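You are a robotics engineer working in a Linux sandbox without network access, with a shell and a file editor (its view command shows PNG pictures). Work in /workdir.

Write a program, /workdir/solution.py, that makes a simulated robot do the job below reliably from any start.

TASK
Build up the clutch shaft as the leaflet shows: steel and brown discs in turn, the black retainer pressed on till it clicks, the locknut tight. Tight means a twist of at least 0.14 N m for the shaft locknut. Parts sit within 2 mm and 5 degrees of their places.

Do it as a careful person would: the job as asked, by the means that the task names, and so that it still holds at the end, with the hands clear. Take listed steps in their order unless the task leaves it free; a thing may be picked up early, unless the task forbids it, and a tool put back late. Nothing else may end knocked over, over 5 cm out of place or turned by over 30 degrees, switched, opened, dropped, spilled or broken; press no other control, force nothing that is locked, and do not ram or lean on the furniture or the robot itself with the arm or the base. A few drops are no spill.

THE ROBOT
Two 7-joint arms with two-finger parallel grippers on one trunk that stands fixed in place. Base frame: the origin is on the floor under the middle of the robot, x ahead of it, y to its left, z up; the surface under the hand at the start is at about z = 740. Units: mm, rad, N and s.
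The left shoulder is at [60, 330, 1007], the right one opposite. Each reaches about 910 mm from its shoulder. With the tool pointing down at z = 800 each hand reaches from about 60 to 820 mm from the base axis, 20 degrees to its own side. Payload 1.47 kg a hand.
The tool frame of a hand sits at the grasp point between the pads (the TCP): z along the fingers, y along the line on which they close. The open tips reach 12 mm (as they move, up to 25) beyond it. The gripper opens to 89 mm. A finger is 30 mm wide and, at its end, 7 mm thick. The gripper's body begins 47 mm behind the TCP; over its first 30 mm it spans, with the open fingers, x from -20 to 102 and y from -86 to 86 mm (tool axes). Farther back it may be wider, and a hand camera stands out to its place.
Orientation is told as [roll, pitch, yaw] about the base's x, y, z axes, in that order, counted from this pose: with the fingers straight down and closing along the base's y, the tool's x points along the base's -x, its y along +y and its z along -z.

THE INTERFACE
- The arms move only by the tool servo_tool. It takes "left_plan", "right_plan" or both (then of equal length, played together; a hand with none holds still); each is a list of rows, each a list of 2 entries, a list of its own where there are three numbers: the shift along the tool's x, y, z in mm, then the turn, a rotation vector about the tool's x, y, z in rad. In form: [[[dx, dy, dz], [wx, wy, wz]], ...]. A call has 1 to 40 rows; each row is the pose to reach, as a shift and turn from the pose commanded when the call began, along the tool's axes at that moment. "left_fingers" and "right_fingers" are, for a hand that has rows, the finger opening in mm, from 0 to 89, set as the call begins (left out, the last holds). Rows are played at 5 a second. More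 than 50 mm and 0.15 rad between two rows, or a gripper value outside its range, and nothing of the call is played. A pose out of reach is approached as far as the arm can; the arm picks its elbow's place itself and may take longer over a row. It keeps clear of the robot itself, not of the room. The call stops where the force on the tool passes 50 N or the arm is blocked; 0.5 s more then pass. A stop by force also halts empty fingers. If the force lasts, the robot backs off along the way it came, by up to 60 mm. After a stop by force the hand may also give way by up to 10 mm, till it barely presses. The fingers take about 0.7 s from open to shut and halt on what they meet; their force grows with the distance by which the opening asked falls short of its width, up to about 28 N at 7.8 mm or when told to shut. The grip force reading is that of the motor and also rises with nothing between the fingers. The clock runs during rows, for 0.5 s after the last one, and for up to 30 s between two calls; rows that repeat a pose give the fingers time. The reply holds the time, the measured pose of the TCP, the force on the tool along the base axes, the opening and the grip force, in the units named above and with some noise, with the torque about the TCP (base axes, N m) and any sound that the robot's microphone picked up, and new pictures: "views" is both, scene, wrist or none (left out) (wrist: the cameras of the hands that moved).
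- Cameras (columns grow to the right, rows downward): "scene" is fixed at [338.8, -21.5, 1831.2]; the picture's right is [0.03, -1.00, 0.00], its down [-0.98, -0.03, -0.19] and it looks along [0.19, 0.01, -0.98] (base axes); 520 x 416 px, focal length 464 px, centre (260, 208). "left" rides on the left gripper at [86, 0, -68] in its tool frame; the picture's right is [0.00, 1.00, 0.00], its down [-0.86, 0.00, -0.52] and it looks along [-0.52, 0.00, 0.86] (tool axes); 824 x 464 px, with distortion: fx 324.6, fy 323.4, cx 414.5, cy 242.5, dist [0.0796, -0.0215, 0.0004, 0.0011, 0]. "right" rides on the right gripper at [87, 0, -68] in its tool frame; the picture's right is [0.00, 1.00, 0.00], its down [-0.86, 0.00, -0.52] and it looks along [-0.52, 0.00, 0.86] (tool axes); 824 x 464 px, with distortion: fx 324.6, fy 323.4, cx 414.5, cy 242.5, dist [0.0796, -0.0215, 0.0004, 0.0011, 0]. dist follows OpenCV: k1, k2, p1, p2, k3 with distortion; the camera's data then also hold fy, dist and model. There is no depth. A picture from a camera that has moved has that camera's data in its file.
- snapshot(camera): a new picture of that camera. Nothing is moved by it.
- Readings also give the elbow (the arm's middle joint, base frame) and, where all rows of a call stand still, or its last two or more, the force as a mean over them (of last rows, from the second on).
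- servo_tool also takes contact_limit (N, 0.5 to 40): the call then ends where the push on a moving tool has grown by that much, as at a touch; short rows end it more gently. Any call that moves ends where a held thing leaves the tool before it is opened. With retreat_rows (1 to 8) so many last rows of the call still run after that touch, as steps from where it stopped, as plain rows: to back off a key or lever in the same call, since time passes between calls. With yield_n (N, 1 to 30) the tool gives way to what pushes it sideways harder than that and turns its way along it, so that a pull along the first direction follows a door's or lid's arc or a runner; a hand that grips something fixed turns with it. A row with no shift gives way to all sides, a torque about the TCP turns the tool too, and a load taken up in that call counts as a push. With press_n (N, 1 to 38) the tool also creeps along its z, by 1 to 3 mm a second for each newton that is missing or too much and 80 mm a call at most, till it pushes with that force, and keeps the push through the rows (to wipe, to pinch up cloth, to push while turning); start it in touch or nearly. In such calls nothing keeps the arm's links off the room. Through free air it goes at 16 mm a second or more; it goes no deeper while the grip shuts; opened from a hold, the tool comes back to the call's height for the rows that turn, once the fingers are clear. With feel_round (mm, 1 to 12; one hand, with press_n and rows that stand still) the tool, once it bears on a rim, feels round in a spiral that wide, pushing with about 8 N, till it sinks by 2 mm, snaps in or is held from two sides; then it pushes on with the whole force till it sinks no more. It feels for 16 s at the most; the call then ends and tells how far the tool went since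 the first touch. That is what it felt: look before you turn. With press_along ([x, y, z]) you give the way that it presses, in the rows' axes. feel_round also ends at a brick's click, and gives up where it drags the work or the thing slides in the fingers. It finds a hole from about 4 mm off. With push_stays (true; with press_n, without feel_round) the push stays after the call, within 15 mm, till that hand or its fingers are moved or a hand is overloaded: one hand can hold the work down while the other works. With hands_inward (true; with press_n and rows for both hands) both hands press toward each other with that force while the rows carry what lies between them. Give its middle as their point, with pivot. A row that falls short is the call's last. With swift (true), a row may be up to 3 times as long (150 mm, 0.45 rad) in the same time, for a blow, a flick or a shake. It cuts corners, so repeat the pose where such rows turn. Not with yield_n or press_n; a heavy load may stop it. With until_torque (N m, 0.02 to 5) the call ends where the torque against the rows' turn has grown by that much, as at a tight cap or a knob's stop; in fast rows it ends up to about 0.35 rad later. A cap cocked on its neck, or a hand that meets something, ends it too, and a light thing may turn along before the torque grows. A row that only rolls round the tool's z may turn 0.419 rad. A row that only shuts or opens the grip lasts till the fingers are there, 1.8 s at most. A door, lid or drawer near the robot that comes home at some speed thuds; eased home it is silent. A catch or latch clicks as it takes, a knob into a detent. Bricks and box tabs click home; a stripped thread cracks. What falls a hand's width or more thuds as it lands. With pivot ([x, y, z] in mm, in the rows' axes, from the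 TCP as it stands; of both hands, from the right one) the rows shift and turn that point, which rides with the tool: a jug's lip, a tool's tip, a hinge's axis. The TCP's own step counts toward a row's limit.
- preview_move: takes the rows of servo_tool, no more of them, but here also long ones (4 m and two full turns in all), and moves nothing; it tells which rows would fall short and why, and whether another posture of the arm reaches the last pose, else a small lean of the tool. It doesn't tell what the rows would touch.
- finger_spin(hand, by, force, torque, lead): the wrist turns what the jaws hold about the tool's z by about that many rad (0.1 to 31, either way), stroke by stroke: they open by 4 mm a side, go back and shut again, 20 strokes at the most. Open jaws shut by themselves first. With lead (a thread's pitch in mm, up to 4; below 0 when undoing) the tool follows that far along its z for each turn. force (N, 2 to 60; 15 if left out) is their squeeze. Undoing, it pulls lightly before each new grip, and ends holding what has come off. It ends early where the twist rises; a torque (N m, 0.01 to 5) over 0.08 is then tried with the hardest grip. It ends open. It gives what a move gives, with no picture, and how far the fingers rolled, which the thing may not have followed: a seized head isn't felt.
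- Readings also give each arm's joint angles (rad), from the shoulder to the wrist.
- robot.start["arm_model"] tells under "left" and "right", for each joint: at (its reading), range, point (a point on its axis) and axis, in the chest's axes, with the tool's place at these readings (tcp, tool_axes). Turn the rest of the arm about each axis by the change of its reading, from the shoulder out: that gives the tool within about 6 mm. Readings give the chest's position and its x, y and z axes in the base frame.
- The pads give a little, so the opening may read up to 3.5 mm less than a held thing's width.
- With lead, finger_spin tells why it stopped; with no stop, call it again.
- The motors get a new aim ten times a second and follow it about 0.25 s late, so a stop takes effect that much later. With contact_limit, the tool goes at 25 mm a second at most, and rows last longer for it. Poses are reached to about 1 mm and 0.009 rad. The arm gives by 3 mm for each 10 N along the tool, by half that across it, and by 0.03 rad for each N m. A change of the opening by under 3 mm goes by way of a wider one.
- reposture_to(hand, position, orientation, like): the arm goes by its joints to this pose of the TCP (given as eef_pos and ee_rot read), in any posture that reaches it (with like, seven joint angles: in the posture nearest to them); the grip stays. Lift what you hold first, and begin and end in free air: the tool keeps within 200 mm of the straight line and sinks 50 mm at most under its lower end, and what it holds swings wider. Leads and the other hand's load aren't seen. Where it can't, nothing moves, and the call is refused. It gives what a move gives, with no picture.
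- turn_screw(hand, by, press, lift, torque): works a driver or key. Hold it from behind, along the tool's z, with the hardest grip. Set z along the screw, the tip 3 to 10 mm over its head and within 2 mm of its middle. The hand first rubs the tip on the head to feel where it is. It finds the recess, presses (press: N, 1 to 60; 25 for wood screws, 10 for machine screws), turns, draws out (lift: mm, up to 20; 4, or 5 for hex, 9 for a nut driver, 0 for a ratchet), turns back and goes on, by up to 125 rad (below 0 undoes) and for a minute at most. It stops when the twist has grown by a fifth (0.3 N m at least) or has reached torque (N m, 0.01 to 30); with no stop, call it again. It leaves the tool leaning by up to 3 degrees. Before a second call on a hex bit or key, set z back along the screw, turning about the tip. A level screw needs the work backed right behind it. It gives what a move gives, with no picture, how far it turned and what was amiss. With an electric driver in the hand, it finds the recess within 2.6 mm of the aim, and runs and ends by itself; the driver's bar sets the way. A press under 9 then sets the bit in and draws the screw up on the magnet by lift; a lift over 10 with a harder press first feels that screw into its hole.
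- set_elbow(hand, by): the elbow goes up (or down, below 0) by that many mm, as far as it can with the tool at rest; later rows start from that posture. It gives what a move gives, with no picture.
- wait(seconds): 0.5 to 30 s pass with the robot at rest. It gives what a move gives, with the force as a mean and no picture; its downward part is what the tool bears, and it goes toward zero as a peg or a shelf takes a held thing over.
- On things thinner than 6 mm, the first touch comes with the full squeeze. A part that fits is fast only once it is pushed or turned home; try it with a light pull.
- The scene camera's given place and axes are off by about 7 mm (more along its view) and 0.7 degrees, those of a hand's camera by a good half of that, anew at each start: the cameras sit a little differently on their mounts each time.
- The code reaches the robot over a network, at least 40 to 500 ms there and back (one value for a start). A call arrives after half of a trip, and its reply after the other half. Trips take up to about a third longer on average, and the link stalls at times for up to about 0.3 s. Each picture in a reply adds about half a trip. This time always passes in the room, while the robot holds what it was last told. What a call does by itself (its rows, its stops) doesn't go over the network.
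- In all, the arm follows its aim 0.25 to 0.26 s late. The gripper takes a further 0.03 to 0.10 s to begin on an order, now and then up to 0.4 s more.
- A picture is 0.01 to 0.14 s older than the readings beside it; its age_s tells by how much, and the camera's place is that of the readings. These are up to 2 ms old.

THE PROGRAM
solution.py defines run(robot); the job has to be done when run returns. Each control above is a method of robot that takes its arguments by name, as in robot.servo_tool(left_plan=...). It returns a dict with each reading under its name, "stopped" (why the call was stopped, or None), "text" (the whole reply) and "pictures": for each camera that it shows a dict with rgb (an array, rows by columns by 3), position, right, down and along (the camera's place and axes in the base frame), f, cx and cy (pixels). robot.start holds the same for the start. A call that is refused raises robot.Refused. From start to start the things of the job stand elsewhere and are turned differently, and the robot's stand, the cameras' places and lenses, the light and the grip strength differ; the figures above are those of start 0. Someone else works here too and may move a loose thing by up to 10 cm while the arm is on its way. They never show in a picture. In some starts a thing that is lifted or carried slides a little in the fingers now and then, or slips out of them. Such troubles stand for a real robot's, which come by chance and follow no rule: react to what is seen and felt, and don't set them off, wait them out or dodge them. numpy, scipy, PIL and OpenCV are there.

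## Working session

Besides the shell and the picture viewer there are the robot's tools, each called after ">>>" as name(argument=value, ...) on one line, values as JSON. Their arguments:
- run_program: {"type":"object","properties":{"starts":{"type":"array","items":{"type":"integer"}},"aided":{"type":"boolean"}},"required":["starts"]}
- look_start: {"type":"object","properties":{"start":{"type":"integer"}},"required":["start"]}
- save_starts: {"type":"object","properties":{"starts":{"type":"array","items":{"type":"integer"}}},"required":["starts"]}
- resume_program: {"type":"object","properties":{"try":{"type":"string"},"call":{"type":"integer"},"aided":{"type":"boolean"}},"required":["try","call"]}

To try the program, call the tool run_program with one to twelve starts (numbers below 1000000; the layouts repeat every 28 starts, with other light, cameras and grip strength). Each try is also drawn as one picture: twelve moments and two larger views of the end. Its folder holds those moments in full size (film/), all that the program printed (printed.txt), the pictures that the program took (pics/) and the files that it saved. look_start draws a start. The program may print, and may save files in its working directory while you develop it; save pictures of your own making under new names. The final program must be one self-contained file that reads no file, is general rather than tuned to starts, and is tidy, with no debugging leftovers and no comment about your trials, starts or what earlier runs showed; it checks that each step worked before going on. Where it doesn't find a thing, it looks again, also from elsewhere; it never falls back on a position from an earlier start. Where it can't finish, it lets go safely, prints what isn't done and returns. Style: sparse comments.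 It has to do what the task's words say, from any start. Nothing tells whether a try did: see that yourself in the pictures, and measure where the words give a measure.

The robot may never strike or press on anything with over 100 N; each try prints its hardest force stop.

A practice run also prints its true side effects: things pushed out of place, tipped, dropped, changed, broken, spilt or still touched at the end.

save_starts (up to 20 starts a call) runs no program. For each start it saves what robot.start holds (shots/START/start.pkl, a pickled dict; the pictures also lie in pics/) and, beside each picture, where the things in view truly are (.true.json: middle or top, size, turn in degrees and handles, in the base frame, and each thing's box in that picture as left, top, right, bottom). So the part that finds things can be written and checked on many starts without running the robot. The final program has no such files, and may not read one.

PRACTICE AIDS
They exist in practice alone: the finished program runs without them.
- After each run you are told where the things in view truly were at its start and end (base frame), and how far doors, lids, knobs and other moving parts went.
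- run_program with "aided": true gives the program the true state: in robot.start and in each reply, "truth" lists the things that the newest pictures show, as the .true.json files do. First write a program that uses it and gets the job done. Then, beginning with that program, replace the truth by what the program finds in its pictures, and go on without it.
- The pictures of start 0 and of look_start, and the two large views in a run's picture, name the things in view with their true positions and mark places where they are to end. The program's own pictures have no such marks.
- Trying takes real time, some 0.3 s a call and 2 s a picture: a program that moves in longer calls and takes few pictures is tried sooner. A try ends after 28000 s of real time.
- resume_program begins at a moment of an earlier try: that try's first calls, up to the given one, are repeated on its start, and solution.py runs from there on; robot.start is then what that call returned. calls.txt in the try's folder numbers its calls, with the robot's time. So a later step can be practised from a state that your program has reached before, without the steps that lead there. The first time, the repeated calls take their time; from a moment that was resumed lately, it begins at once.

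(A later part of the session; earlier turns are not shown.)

```bash
cd /workdir; ls -la . dev; wc -l dev/p*.py; cat dev/p1_motion.py
```

```text
.:
total 48
drwxr-xr-x  7 agent agent  4096 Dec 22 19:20 .
drwxr-xr-x 22 root  root   4096 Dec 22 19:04 ..
drwxr-xr-x  2 agent agent  4096 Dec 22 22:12 dev
drwxr-xr-x  2 agent agent  4096 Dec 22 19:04 pics
drwxr-xr-x 22 agent agent  4096 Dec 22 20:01 runs
drwxr-xr-x 30 agent agent  4096 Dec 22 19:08 shots
-rw-r--r--  1 agent agent 13261 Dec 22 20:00 solution.py
drwxr-xr-x  3 agent agent  4096 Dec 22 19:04 start0

dev:
total 1816
drwxr-xr-x 2 agent agent    4096 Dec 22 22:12 .
drwxr-xr-x 7 agent agent    4096 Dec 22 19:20 ..
-rw-r--r-- 1 agent agent    1832 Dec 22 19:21 ba.py
-rw-r--r-- 1 agent agent    1130 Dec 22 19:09 base.py
-rw-r--r-- 1 agent agent    1587 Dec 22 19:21 cam.py
-rw-r--r-- 1 agent agent    1960 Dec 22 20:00 collect.py
-rw-r--r-- 1 agent agent    3453 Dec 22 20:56 data.py
-rw-r--r-- 1 agent agent    1660 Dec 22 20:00 dbg.py
-rw-r--r-- 1 agent agent    3660 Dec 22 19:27 exp.py
-rwxr-xr-x 1 agent agent      44 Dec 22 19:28 last.sh
-rw-r--r-- 1 agent agent  144890 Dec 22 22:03 m.png
-rw-r--r-- 1 agent agent 1517094 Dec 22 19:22 m2.png
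-rw-r--r-- 1 agent agent    1134 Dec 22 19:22 meas.py
-rw-r--r-- 1 agent agent     603 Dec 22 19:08 mont.py
-rw-r--r-- 1 agent agent    8946 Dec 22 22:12 p1_motion.py
-rw-r--r-- 1 agent agent    8596 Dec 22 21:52 p2_camera.py
-rw-r--r-- 1 agent agent    6546 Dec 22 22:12 p3_shapes.py
-rw-r--r-- 1 agent agent    8680 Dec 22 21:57 p4_fit.py
-rw-r--r-- 1 agent agent   10107 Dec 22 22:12 p5_search.py
-rw-r--r-- 1 agent agent   10862 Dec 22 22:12 p6_plan.py
-rw-r--r-- 1 agent agent     650 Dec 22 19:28 pm.py
-rw-r--r-- 1 agent agent     620 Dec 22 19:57 sh.py
-rw-r--r-- 1 agent agent     541 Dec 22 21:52 t_cal.py
-rw-r--r-- 1 agent agent    1246 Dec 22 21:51 t_cal2.py
-rw-r--r-- 1 agent agent     668 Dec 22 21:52 t_cal3.py
-rw-r--r-- 1 agent agent     759 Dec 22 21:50 t_close.py
-rw-r--r-- 1 agent agent      37 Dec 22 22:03 t_cloud.py
-rw-r--r-- 1 agent agent    1621 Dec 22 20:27 t_col.py
-rw-r--r-- 1 agent agent     281 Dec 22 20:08 t_crop.py
-rw-r--r-- 1 agent agent    2295 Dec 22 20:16 t_dims.py
-rw-r--r-- 1 agent agent    1545 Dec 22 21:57 t_find.py
-rw-r--r-- 1 agent agent     811 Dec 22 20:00 t_finger.py
-rw-r--r-- 1 agent agent     722 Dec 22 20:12 t_fit0.py
-rw-r--r-- 1 agent agent     455 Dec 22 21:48 t_fp.py
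-rw-r--r-- 1 agent agent    1531 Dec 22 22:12 t_plan.py
-rw-r--r-- 1 agent agent    1151 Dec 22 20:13 t_pv.py
-rw-r--r-- 1 agent agent    1763 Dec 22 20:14 t_pv2.py
-rw-r--r-- 1 agent agent     917 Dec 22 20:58 t_spots.py
  234 dev/p1_motion.py
  160 dev/p2_camera.py
  122 dev/p3_shapes.py
  150 dev/p4_fit.py
  199 dev/p5_search.py
  196 dev/p6_plan.py
    9 dev/pm.py
 1070 total
"""Builds up the clutch shaft. Units: mm, rad, N. Poses are 4 x 4 matrices in the base frame."""
from functools import cached_property
from itertools import combinations, product

import cv2
import numpy as np
from scipy.optimize import least_squares, linear_sum_assignment
from scipy.spatial.transform import Rotation

PI = np.pi
UP = np.array([0.0, 0.0, 1.0])
TOOL_DOWN = np.diag([-1.0, 1.0, -1.0])
SIDE = {"left": 1, "right": -1}
TABLE_Z = 740.0
WRIST = 247.0


class Trouble(Exception):
    """A step that cannot be finished."""


# ---------------------------------------------------------------- geometry

def unit(v):
    v = np.asarray(v, float)
    return v / np.maximum(np.linalg.norm(v, axis=-1, keepdims=True), 1e-9)


def turn(vector):
    return cv2.Rodrigues(np.array(vector, float))[0]


def turn_vector(R):
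    return Rotation.from_matrix(R).as_rotvec()


def about_z(angle):
    return turn([0, 0, angle])


def frame(p=(0, 0, 0), R=np.eye(3)):
    T = np.eye(4)
    T[:3, :3], T[:3, 3] = R, p
    return T


def inverse(T):
    return frame(-T[:3, :3].T @ T[:3, 3], T[:3, :3].T)


def apply(T, points):
    return np.asarray(points, float) @ T[:3, :3].T + T[:3, 3]


def shifted(T, by):
    return frame(T[:3, 3] + by, T[:3, :3])


def distance(A, B):
    return np.linalg.norm(A[:3, 3] - B[:3, 3])


def angle_between(a, b):
    return np.arccos(np.clip(unit(a) @ unit(b), -1, 1))


def swing(a, b):
    """The shortest turn vector that takes direction a to b."""
    axis = np.cross(a, b)
    return (unit(axis) if np.linalg.norm(axis) > 1e-8 else np.array([1.0, 0, 0])) * angle_between(a, b)


def wrap(angle, period=2 * PI):
    return (angle + period / 2) % period - period / 2


def heading(T):
    flat = turn(-swing(UP, T[:3, 2])) @ T[:3, :3]
    return np.arctan2(flat[1, 0], flat[0, 0])


def tool_pose(p, yaw=0.0, lean=0.0):
    """Fingers down, turned by yaw, the tips leaning away from the hand camera."""
    return frame(p, about_z(yaw) @ turn([0, -lean, 0]) @ TOOL_DOWN)


def tip_reach(opening):
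    """How far the finger tips stand beyond the TCP."""
    return np.sqrt(55.0 ** 2 - ((opening - 18.6) / 2) ** 2) - 29.8


# ---------------------------------------------------------------- arms

class Arm:
    def __init__(self, robot, name):
        self.robot, self.name, self.side = robot, name, SIDE[name]
        self.reading = robot.start
        self.shoulder = np.array(robot.start["chest position"]) + robot.start["arm_model"][name]["point"][0]
        self.mount_error, self.camera_offset, self.pictures, self.grey = np.zeros(6), np.zeros(3), 0, None
        self.heard = ""
        self.resync()

    def read(self, key):
        return self.reading[f"{self.name}_{key}"]

    @property
    def opening(self):
        return self.read("grip_width")

    @property
    def force(self):
        return np.array(self.reading.get(f"{self.name}_mean force", self.read("contact_force")))

    def measured(self):
        return frame(self.read("eef_pos"), Rotation.from_euler("xyz", self.read("ee_rot")).as_matrix() @ TOOL_DOWN)

    def resync(self):
        self.aim, self.samples = self.measured(), 1

    def call(self, control, **arguments):
        self.reading = getattr(self.robot, control)(**arguments)
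        self.heard += str(self.reading.get("heard", ""))
        return self.reading

    def bearing(self, p):
        return np.arctan2(*(np.asarray(p)[:2] - self.shoulder[:2])[::-1])

    def split(self, T, near=PI):
        """Lean, yaw and roll of a tool pose. The roll runs from one end of the last joint (0) to the other (2 pi)."""
        lean = swing(-UP, T[:3, 2])
        flat = turn(-lean) @ T[:3, :3] @ TOOL_DOWN
        bearing = self.bearing(T[:3, 3] - WRIST * T[:3, 2])
        roll = near + wrap(self.side * (np.arctan2(flat[1, 0], flat[0, 0]) - bearing) - near)
        return lean, bearing + self.side * roll, roll

    def path(self, stops, step=45.0, angle=0.13):
        poses, A, roll = [], self.aim, self.read("joint angles")[6] + PI
        lean_a, yaw_a, roll = self.split(A, roll)
        for B in stops:
            small = np.linalg.norm(turn_vector(A[:3, :3].T @ B[:3, :3])) < 0.2 and distance(A, B) < 100
            lean_b, yaw_b, roll = self.split(B, roll if small else PI)
            swept = np.hypot(np.linalg.norm(lean_b - lean_a), yaw_b - yaw_a)
            count = int(max(1, np.ceil(distance(A, B) / step), np.ceil(swept / angle)))
            for s in np.arange(1, count + 1) / count:
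                R = turn(lean_a + s * (lean_b - lean_a)) @ about_z(yaw_a + s * (yaw_b - yaw_a)) @ TOOL_DOWN
                poses.append(frame(A[:3, 3] + s * (B[:3, 3] - A[:3, 3]), R))
            A, lean_a, yaw_a = B, lean_b, yaw_b
        return poses

    def rows(self, poses):
        rows, last = [], np.zeros(3)
        for T in poses:
            step = inverse(self.aim) @ T
            w = turn_vector(step[:3, :3])
            last = min((w, w - 2 * PI * unit(w)), key=lambda v: np.linalg.norm(v - last))
            rows.append([step[:3, 3].tolist(), last.tolist()])
        return rows

    def slack(self, poses):
        """How much farther the arm could stretch, by the lengths of its links."""
        z = poses[..., :3, 2]
        wrist = poses[..., :3, 3] - WRIST * z - self.shoulder
        along = (wrist * z).sum(-1)
        return 645 - np.hypot(along, np.linalg.norm(wrist - along[..., None] * z, axis=-1) - 76)

    def strain(self, poses):
        """0 for a comfortable pose, more towards the ends of the reach and of the last joint, 100 beyond them."""
        x, z, slack = poses[..., :3, 0], poses[..., :3, 2], self.slack(poses)
        flat = x - (z - UP) * (x[..., 2] / np.minimum(z[..., 2] - 1, -0.01))[..., None]
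        wrist = poses[..., :3, 3] - WRIST * z - self.shoulder
        roll = self.side * (np.arctan2(-flat[..., 1], -flat[..., 0]) - np.arctan2(wrist[..., 1], wrist[..., 0]))
        margin = abs(wrap(roll))
        return (np.maximum(0, 25 - slack) / 20 + 1.5 * np.maximum(0, 1.1 - margin) + 0.1 * (wrap(roll) < 0)
                + np.maximum(0, 260 - np.hypot(wrist[..., 0], wrist[..., 1])) / 50 + 100 * ((slack < 3) | (margin < 0.3)))

    def can_follow(self, stops):
        poses = self.path(stops, step=400, angle=0.7)
        try:
            reply = self.robot.preview_move(**{f"{self.name}_plan": self.rows(poses)})
        except self.robot.Refused:
            return False
        return "fall short" not in reply["text"]

    def move(self, *stops, step=45.0, rest=0, fingers=None, **options):
        """Goes through the stops on straight lines; tells whether it got to the last."""
        poses = self.path(stops or [self.aim], step=step)
        poses += poses[-1:] * rest
        if fingers is not None:
            options[f"{self.name}_fingers"] = float(np.clip(fingers, 0, 89))
        while poses:
            count = min(len(poses), 40)
            if np.linalg.norm(self.rows(poses[:count])[-1][1]) > 2.8:
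                count = min(count, 20)
            batch, poses = poses[:count], poses[count:]
            self.call("servo_tool", **{f"{self.name}_plan": self.rows(batch)}, **options)
            if not self.track([self.aim] + batch):
                return False
        return True

    def track(self, poses):
        """Keeps the estimate of the commanded pose, which single readings give only roughly."""
        now, goal = self.measured(), poses[-1]
        if self.reading["stopped"]:
            line = np.concatenate([np.linspace(a[:3, 3], b[:3, 3], 40) for a, b in zip(poses, poses[1:])])
            gaps = np.linalg.norm(line - now[:3, 3], axis=1)
            if gaps.min() < 2.5 and np.allclose(poses[0][:3, :3], goal[:3, :3], atol=0.02):
                self.aim = frame(line[gaps.argmin()], goal[:3, :3])
            else:
                self.resync()
            return False
        error = turn_vector(now[:3, :3] @ goal[:3, :3].T)
        free = np.linalg.norm(self.force) < 3.5
        if free and (distance(now, goal) > 4 or np.linalg.norm(error) > 0.04):
            self.resync()
            return False
        self.aim = goal
        if free:
            self.samples = min(self.samples + 1, 7)
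            self.aim = frame(goal[:3, 3] + (now[:3, 3] - goal[:3, 3]) / self.samples,
                             turn(error / self.samples) @ goal[:3, :3])
        return True

    def grip(self, opening):
        self.move(rest=3, fingers=opening)

    def look(self):
        """A picture, placed so that it agrees with the arm's own readings."""
        picture = self.robot.snapshot(camera=self.name)["pictures"][self.name]
        self.pictures += 1
        gap = np.subtract(self.read("eef_pos"), View(picture, 0, self.mount_error).tool[:3, 3])
        self.camera_offset += (gap - self.camera_offset) / min(self.pictures, 4)
        view = View(picture, self.opening, self.mount_error, self.camera_offset)
        view.grey = self.grey
        return view
```

```bash
cd /workdir; cat dev/p2_camera.py dev/p3_shapes.py
```

```text
# ---------------------------------------------------------------- cameras

class View:
    """One picture of a hand camera, with the pose of the tool that took it."""

    MOUNT = frame([86.5, 0, -68.35], turn([0, -0.5438, 0]) @ about_z(PI / 2))

    def __init__(self, picture, opening, mount_error, offset=0.0):
        self.rgb, self.opening = picture["rgb"], opening
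        self.K = np.array([[picture["f"], 0, picture["cx"]],
                           [0, picture.get("fy", picture["f"]), picture["cy"]], [0, 0, 1]], float)
        self.dist = np.array(picture.get("dist", np.zeros(5)), float)
        axes = np.array([picture["right"], picture["down"], picture["along"]]).T
        self.given = frame(np.add(picture["position"], offset), Rotation.from_matrix(axes).as_matrix())
        self.tool = self.given @ inverse(self.MOUNT)
        self.fields = {}
        self.remount(mount_error)

    def remount(self, error):
        self.pose = self.given @ frame(error[:3], turn(error[3:]))
        self.eye, self.axes = self.pose[:3, 3], self.pose[:3, :3]

    def project(self, points):
        q = (np.asarray(points, float) - self.eye) @ self.axes
        depth = np.maximum(q[..., 2], 1e-3)
        x, y = np.clip(q[..., 0] / depth, -1.8, 1.8), np.clip(q[..., 1] / depth, -1.3, 1.3)
        k1, k2, p1, p2, k3 = self.dist
        r = x * x + y * y
        g = 1 + r * (k1 + r * (k2 + r * k3))
        u = x * g + 2 * p1 * x * y + p2 * (r + 2 * x * x)
        v = y * g + p1 * (r + 2 * y * y) + 2 * p2 * x * y
        return np.stack([self.K[0, 0] * u + self.K[0, 2], self.K[1, 1] * v + self.K[1, 2]], -1)

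    def normalised(self, pixels):
        flat = cv2.undistortPointsIter(np.asarray(pixels, float).reshape(-1, 1, 2), self.K, self.dist,
                                       None, None, (cv2.TERM_CRITERIA_COUNT, 15, 0)).reshape(-1, 2)
        return np.c_[flat, np.ones(len(flat))]

    def on_level(self, pixels, z):
        rays = self.normalised(pixels) @ self.axes.T
        return self.eye + rays * ((z - self.eye[2]) / np.minimum(rays[:, 2], -1e-3))[:, None]

    def sample(self, image, pixels):
        shape = pixels.shape[:-1]
        flat = pixels.reshape(-1, 2).astype(np.float32)
        grid = np.resize(flat, (-(-len(flat) // 1024), 1024, 2))
        values = cv2.remap(image, grid, None, cv2.INTER_LINEAR)
        return values.reshape(-1, *image.shape[2:])[:len(flat)].reshape(shape + image.shape[2:])

    def scale(self, point):
        """Pixels for each mm at a point."""
        return self.K[0, 0] / max((point - self.eye) @ self.axes[:, 2], 30)

    def gradient(self, blur):
        """Slopes along x and y of the brightness and of the warmth of the colour."""
        blur = float(0.8 * 1.35 ** np.clip(np.round(np.log(max(blur, 0.8) / 0.8) / 0.3), 0, 7))
        if ("gradient", blur) not in self.fields:
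            red, green, blue = np.log(self.rgb.astype(np.float32) + 25).transpose(2, 0, 1)
            layers = [cv2.GaussianBlur(layer, (0, 0), blur * wider)
                      for layer, wider in (((red + green + blue) / 3, 1), ((red - blue) * 0.8, 1.2))]
            self.fields["gradient", blur] = np.dstack([cv2.Scharr(layer, -1, *order, scale=blur / 25)
                                                       for layer in layers for order in ((1, 0), (0, 1))])
        return self.fields["gradient", blur]

    def edge_field(self, blur):
        """Edges as vectors of their doubled angle, about 1 long whatever their contrast."""
        blur = float(round(2 * blur) / 2 if blur < 2 else min(round(blur), 6))
        if ("edges", blur) not in self.fields:
            slopes = self.gradient(blur)
            x, y = slopes[..., ::2], slopes[..., 1::2]
            energy = (slopes ** 2).sum(2)
            norm = 0.7 * (energy + cv2.GaussianBlur(energy, (0, 0), 2.5 + 1.4 * blur) + 0.009 ** 2)
            field = np.dstack([(x * x - y * y).sum(2), 2 * (x * y).sum(2)]) * (self.clear / norm)[..., None]
            self.fields["edges", blur] = cv2.GaussianBlur(field, (0, 0), np.clip(blur, 0.4, 2.5))
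        return self.fields["edges", blur]

    @cached_property
    def features(self):
        sift = cv2.SIFT_create(2500, contrastThreshold=0.01, enable_precise_upscale=True)
        keys, codes = sift.detectAndCompute(cv2.cvtColor(self.rgb, cv2.COLOR_RGB2GRAY),
                                            cv2.erode(self.clear, np.ones((15, 15))))
        if not keys:
            return [], []
        return self.normalised([key.pt for key in keys]), np.sqrt(codes / codes.sum(1, keepdims=True))

    @cached_property
    def colours(self):
        red, green, blue = np.log(self.rgb.astype(np.float32) + 8).transpose(2, 0, 1)
        return np.dstack([green, red - green, blue - green])

    @cached_property
    def clear(self):
        """1 where the fingers are not in the way."""
        mask = np.zeros(self.rgb.shape[:2], np.uint8)
        mask[5:-3, 3:-3] = 1
        half, tip = self.opening / 2, tip_reach(self.opening)
        finger = [(half, tip), (half + 7, tip), (half, tip - 50), (half + 17, tip - 45)]
        link = [(half + 4, tip - 36), (half + 20, tip - 38), (half + 26, tip - 50), (half + 4, -60), (55, -60)]
        for side, (section, width) in product((-1, 1), ((finger, 15), (link, 13))):
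            corners = [(x, side * y, z) for x in (-width, width) for y, z in section]
            hull = cv2.convexHull(np.round(self.project(apply(self.tool, corners))).astype(np.int32))
            cv2.fillConvexPoly(mask, hull, 0)
            cv2.polylines(mask, [hull], True, 0, 3)
        return mask


def match_views(views):
    """Features seen in two pictures: the numbers of the two views, the two rays, and a weight."""
    seen = [(n, *view.features) for n, view in enumerate(views) if len(view.features[0]) > 10]
    rows = [np.zeros((0, 9))]
    for (a, rays_a, codes_a), (b, rays_b, codes_b) in combinations(seen, 2):
        likeness = codes_a @ codes_b.T
        best, gaps = likeness.argmax(1), np.sqrt(np.maximum(2 + 2 * np.partition(-likeness, 1)[:, :2], 0))
        good = (gaps[:, 0] < 0.75 * gaps[:, 1]) & (likeness.argmax(0)[best] == np.arange(len(best)))
        if good.sum() > 4 and np.linalg.norm(views[a].eye - views[b].eye) > 15:
            rows.append(np.c_[np.tile([a, b, (1 + good.sum() / 40) ** -0.5], (good.sum(), 1)),
                              rays_a[good], rays_b[best[good]]])
    rows = np.concatenate(rows)
    return rows[:, 0].astype(int), rows[:, 1].astype(int), rows[:, 3:6], rows[:, 6:], rows[:, 2]


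def calibrate(views):
    """Finds how the camera really sits on its hand. Returns that, and the matched features as points in space."""
    a, b, rays_a, rays_b, weight = match_views(views)
    given, scale = np.array([view.given for view in views]), np.array([4, 4, 4, 0.006, 0.006, 0.006])

    def meet(error):
        poses = given @ frame(error[:3], turn(error[3:]))
        p, q = (np.einsum("nij,nj->ni", poses[k, :3, :3], unit(rays)) for k, rays in ((a, rays_a), (b, rays_b)))
        base, normal = poses[b, :3, 3] - poses[a, :3, 3], np.cross(p, q)
        spread = np.linalg.norm(np.c_[np.cross(base, p), np.cross(base, q)], axis=1)
        reach = (np.cross(base, q) * normal).sum(1) / np.maximum((normal ** 2).sum(1), 1e-9)
        gap = views[0].K[0, 0] * (base * normal).sum(1) / spread
        return gap, poses[a, :3, 3] + p * reach[:, None], np.linalg.norm(normal, axis=1) * np.sign(reach)

    def cost(error, softness):
        return np.r_[usable * weight * np.log1p((meet(error)[0] / softness) ** 2), 0.2 * (error / scale) ** 2]

    def solve(error):
        for softness in (2.0, 0.8, 0.4):
            for _ in range(6):
                gap = meet(error)[0]
                J = np.stack([(meet(error + 0.01 * e)[0] - gap) / 0.01 for e in np.diag(scale)], 1)
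                w = usable * weight / (softness ** 2 + gap ** 2)
                pull = J.T @ (w * gap) + 0.2 * error / scale
                error = error - scale * np.linalg.solve(J.T @ (J * w[:, None]) + 0.2 * np.eye(6), pull)
        return error

    gap, points, parallax = meet(np.zeros(6))
    usable = (abs(gap) < 15) & (parallax > 0) & (points[:, 2] > TABLE_Z - 50)
    if usable.sum() < 40:
        raise Trouble("a hand camera sees too little to be calibrated")
    starts = np.r_[np.zeros((1, 6)), np.diag(scale), -np.diag(scale)]
    error = min(map(solve, starts), key=lambda error: cost(error, 0.4).sum())
    for view in views:
        view.remount(error)
    gap, points, parallax = meet(error)
    return error, points[(abs(gap) < 0.8) & (parallax > 0.15)]


# ---------------------------------------------------------------- the parts

def circle(radius, count=48):
    angles = np.linspace(0, 2 * PI, count, endpoint=False)
    return radius * np.c_[np.cos(angles), np.sin(angles)]


def repeated(corners, count):
    return np.concatenate([np.array(corners) @ about_z(2 * PI * k / count)[:2, :2].T for k in range(count)])


def toothed(root, tip, count, foot, top=None):
    """The outline of a round with teeth; foot and top are a tooth's half widths."""
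    top = top or foot
    start = np.arcsin(foot / root)
    arc = np.linspace(start, 2 * PI / count - start, max(2, 36 // count))
    x = np.sqrt(tip ** 2 - top ** 2)
    return repeated([(x, -top), (x, top)] + list(root * np.c_[np.cos(arc), np.sin(arc)]), count)


def rim(outline, z, face=1, side=1, spacing=1.6):
    """Points on an edge between a level face (1 up, -1 down) and a wall (1 outer, -1 inner, 0 none)."""
    corners = circle(outline) if np.isscalar(outline) else np.asarray(outline, float)
    steps = np.roll(corners, -1, 0) - corners
    ends = np.cumsum(np.linalg.norm(steps, axis=1))
    count = int(np.clip(ends[-1] / spacing, 14, 200))
    along = (np.arange(count) + 0.5) * ends[-1] / count
    k = np.searchsorted(ends, along)
    tangent = unit(steps[k])
    place = corners[k] + steps[k] - tangent * (ends[k] - along)[:, None]
    return np.c_[place, np.full(count, z), tangent, np.zeros(count), np.tile([face, side, ends[-1] / count], (count, 1))]


def slab(outline, low, high, side=1):
    return [rim(outline, low, -1, side), rim(outline, high, 1, side)]


def hidden(points, eye, rings):
    """Whether solid rings (inner, outer, low, high) stand between the points and the eye."""
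    ray = eye - points
    x, y, z = points[..., 0], points[..., 1], points[..., 2]
    a = ray[..., 0] ** 2 + ray[..., 1] ** 2 + 1e-6
    b, c = x * ray[..., 0] + y * ray[..., 1], x * x + y * y
    rise = np.where(abs(ray[..., 2]) < 1e-3, 1e-3, ray[..., 2])
    hit = np.zeros(a.shape, bool)
    for inner, outer, low, high in rings:
        s, t = np.clip((low + 0.3 - z) / rise, 0, 1), np.clip((high - 0.3 - z) / rise, 0, 1)
        s, t = np.minimum(s, t), np.maximum(s, t)
        first, nearest, last = (c + k * (2 * b + a * k) for k in (s, np.clip(-b / a, s, t), t))
        hit |= (t > s) & (nearest < (outer - 0.3) ** 2) & (np.maximum(first, last) > (inner + 0.3) * inner)
    return hit


class Shape:
    """What a part looks like. Its frame sits half way up its axis."""

    def __init__(self, name, rings, edges, rough=None, radius=None, order=0, reversible=False, tint="grey",
                 face=None, grain=0.8):
        self.name, self.order, self.reversible, self.tint, self.grain = name, order, reversible, tint, grain
        self.crispness = 1.0 if grain < 1 else 0.7
        self.height = max(ring[3] for ring in rings)
        self.radius = radius or max(ring[1] for ring in rings)
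        middle = self.height / 2
        self.rings = np.array(rings, float) - [0, 0, middle, middle]
        self.edges = np.concatenate(edges) - np.eye(9)[2] * middle
        self.rough = np.concatenate(rough or edges)[::2] * np.r_[np.ones(8), 2] - np.eye(9)[2] * middle
        self.hull = np.concatenate([np.c_[circle(r, 24), np.full(24, z)] for _, r, *ends in self.rings for z in ends])
        self.face = np.concatenate([np.c_[circle(face or (inner + outer) / 2, 16), np.full(16, z)]
                                    for inner, outer, *ends in self.rings for z in ends])

    def depth(self, R):
        """How far the part reaches below its middle when it is turned by R."""
        return -(self.hull @ R[2]).min()


def plain(name, hole, outer, height, marks=(), **options):
    edges = slab(outer, 0, height) + slab(hole, 0, height, -1) + [e for r in marks for e in slab(r, 0, height, 0)]
    return Shape(name, [(hole, outer, 0, height)], edges, reversible=True, **options)


def lugged(name, height, tint):
    bore = slab(21.4, 0, height, -1)
    return Shape(name, [(21.5, 27.5, 0, height)], slab(toothed(27.6, 34.8, 4, 6.9), 0, height) + bore,
                 slab(27.5, 0, height) + bore, radius=34, order=4, reversible=True, tint=tint)


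HEXAGON = circle(12.4, 6)
PISTON = Shape("piston", [(9.4, 27.6, 0, 10.7), (9.4, 11.2, 10.7, 21.6)],
               slab(27.6, 0, 10.7) + [rim(11.3, 21.6)] + slab(9.4, 0, 21.6, -1))
SPRING = Shape("spring", [(12.6, 15, 0, 14)], slab(14.9, 0.6, 13.4) + slab(12.7, 0.6, 13.4, -1),
               reversible=True, tint="green")
RETAINER = plain("retainer", 9.3, 14.8, 8, tint="black")
HUB = Shape("hub", [(16, 18, 0, 22), (6.6, 18, 22, 29)],
            slab(toothed(17.9, 20.3, 6, 2.3), 0, 29) + [rim(6.6, 29, 1, -1), rim(16, 0, -1, -1)],
            slab(18.2, 0, 29) + [rim(6.6, 29, 1, -1), rim(16, 0, -1, -1)], radius=20.5, order=6)
STEEL = lugged("steel disc", 3, "grey")
BACKING = lugged("backing disc", 8, "black")
BROWN = Shape("brown disc", [(21.5, 27.5, 0, 3)], slab(27.5, 0, 3) + slab(toothed(18.8, 21.9, 6, 5.0, 5.6), 0, 3, -1),
              slab(27.5, 0, 3) + slab(20, 0, 3, -1), order=6, reversible=True, tint="brown")
WASHER = plain("washer", 6.4, 13.9, 3, tint="brass")
PINION = Shape("pinion", [(6.2, 23.5, 0, 16)],
               [rim(toothed(21.5, 25.7, 22, 2.4, 0.8), 16)] + slab(6.2, 0, 16, -1),
               slab(23.8, 0, 16) + slab(6.2, 0, 16, -1), radius=25.6, order=22, reversible=True, grain=2.2)
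BEARING = plain("bearing", 6.3, 15.8, 10, marks=(8.6, 13.3), tint="blue", face=11)
NUT = Shape("locknut", [(5.5, 14, 0, 2.5), (5.5, 11, 2.5, 14)],
            slab(14, 0, 2.5) + [rim(HEXAGON, 14)] + slab(5.7, 0, 14, -1),
            slab(14, 0, 2.5) + [rim(11.4, 14)] + slab(5.7, 0, 14, -1), order=6)

CORNERS, LEAFLET_SIZE = repeated([(1, -1)], 4), (210, 164)
SQUARE = 55 * CORNERS
RIM = np.concatenate([rim(34, 69), rim(29, 69, 1, -1)])
BASKET = Shape("basket", [(0, 55, 0, 12), (0, 49, 12, 26), (29, 34, 26, 69), (0, 8, 26, 64), (0, 5.5, 64, 100),
                          (0, 4.7, 100, 118)],
               [rim(SQUARE, 12), RIM[abs(RIM[:, :2]).min(1) > 9], rim(4.3, 118)]
               + [rim(circle(4.3) + corner, 12, 1, 0) for corner in SQUARE * 47 / 55], radius=70, order=4)
BOARD = Shape("board", [(0, 0, 0, 0)], [rim(CORNERS * (150, 370), 0)], radius=400, order=2)
LEAFLET = Shape("leaflet", [(0, 0, 0, 0)], [rim(CORNERS * LEAFLET_SIZE, 0)], radius=260, order=2)

STACK = [PISTON, SPRING, RETAINER, HUB, STEEL, BROWN, STEEL, BROWN, STEEL, BROWN, BACKING, WASHER, PINION, BEARING, NUT]
PEGGED = (STEEL, BROWN, BACKING, WASHER)
```

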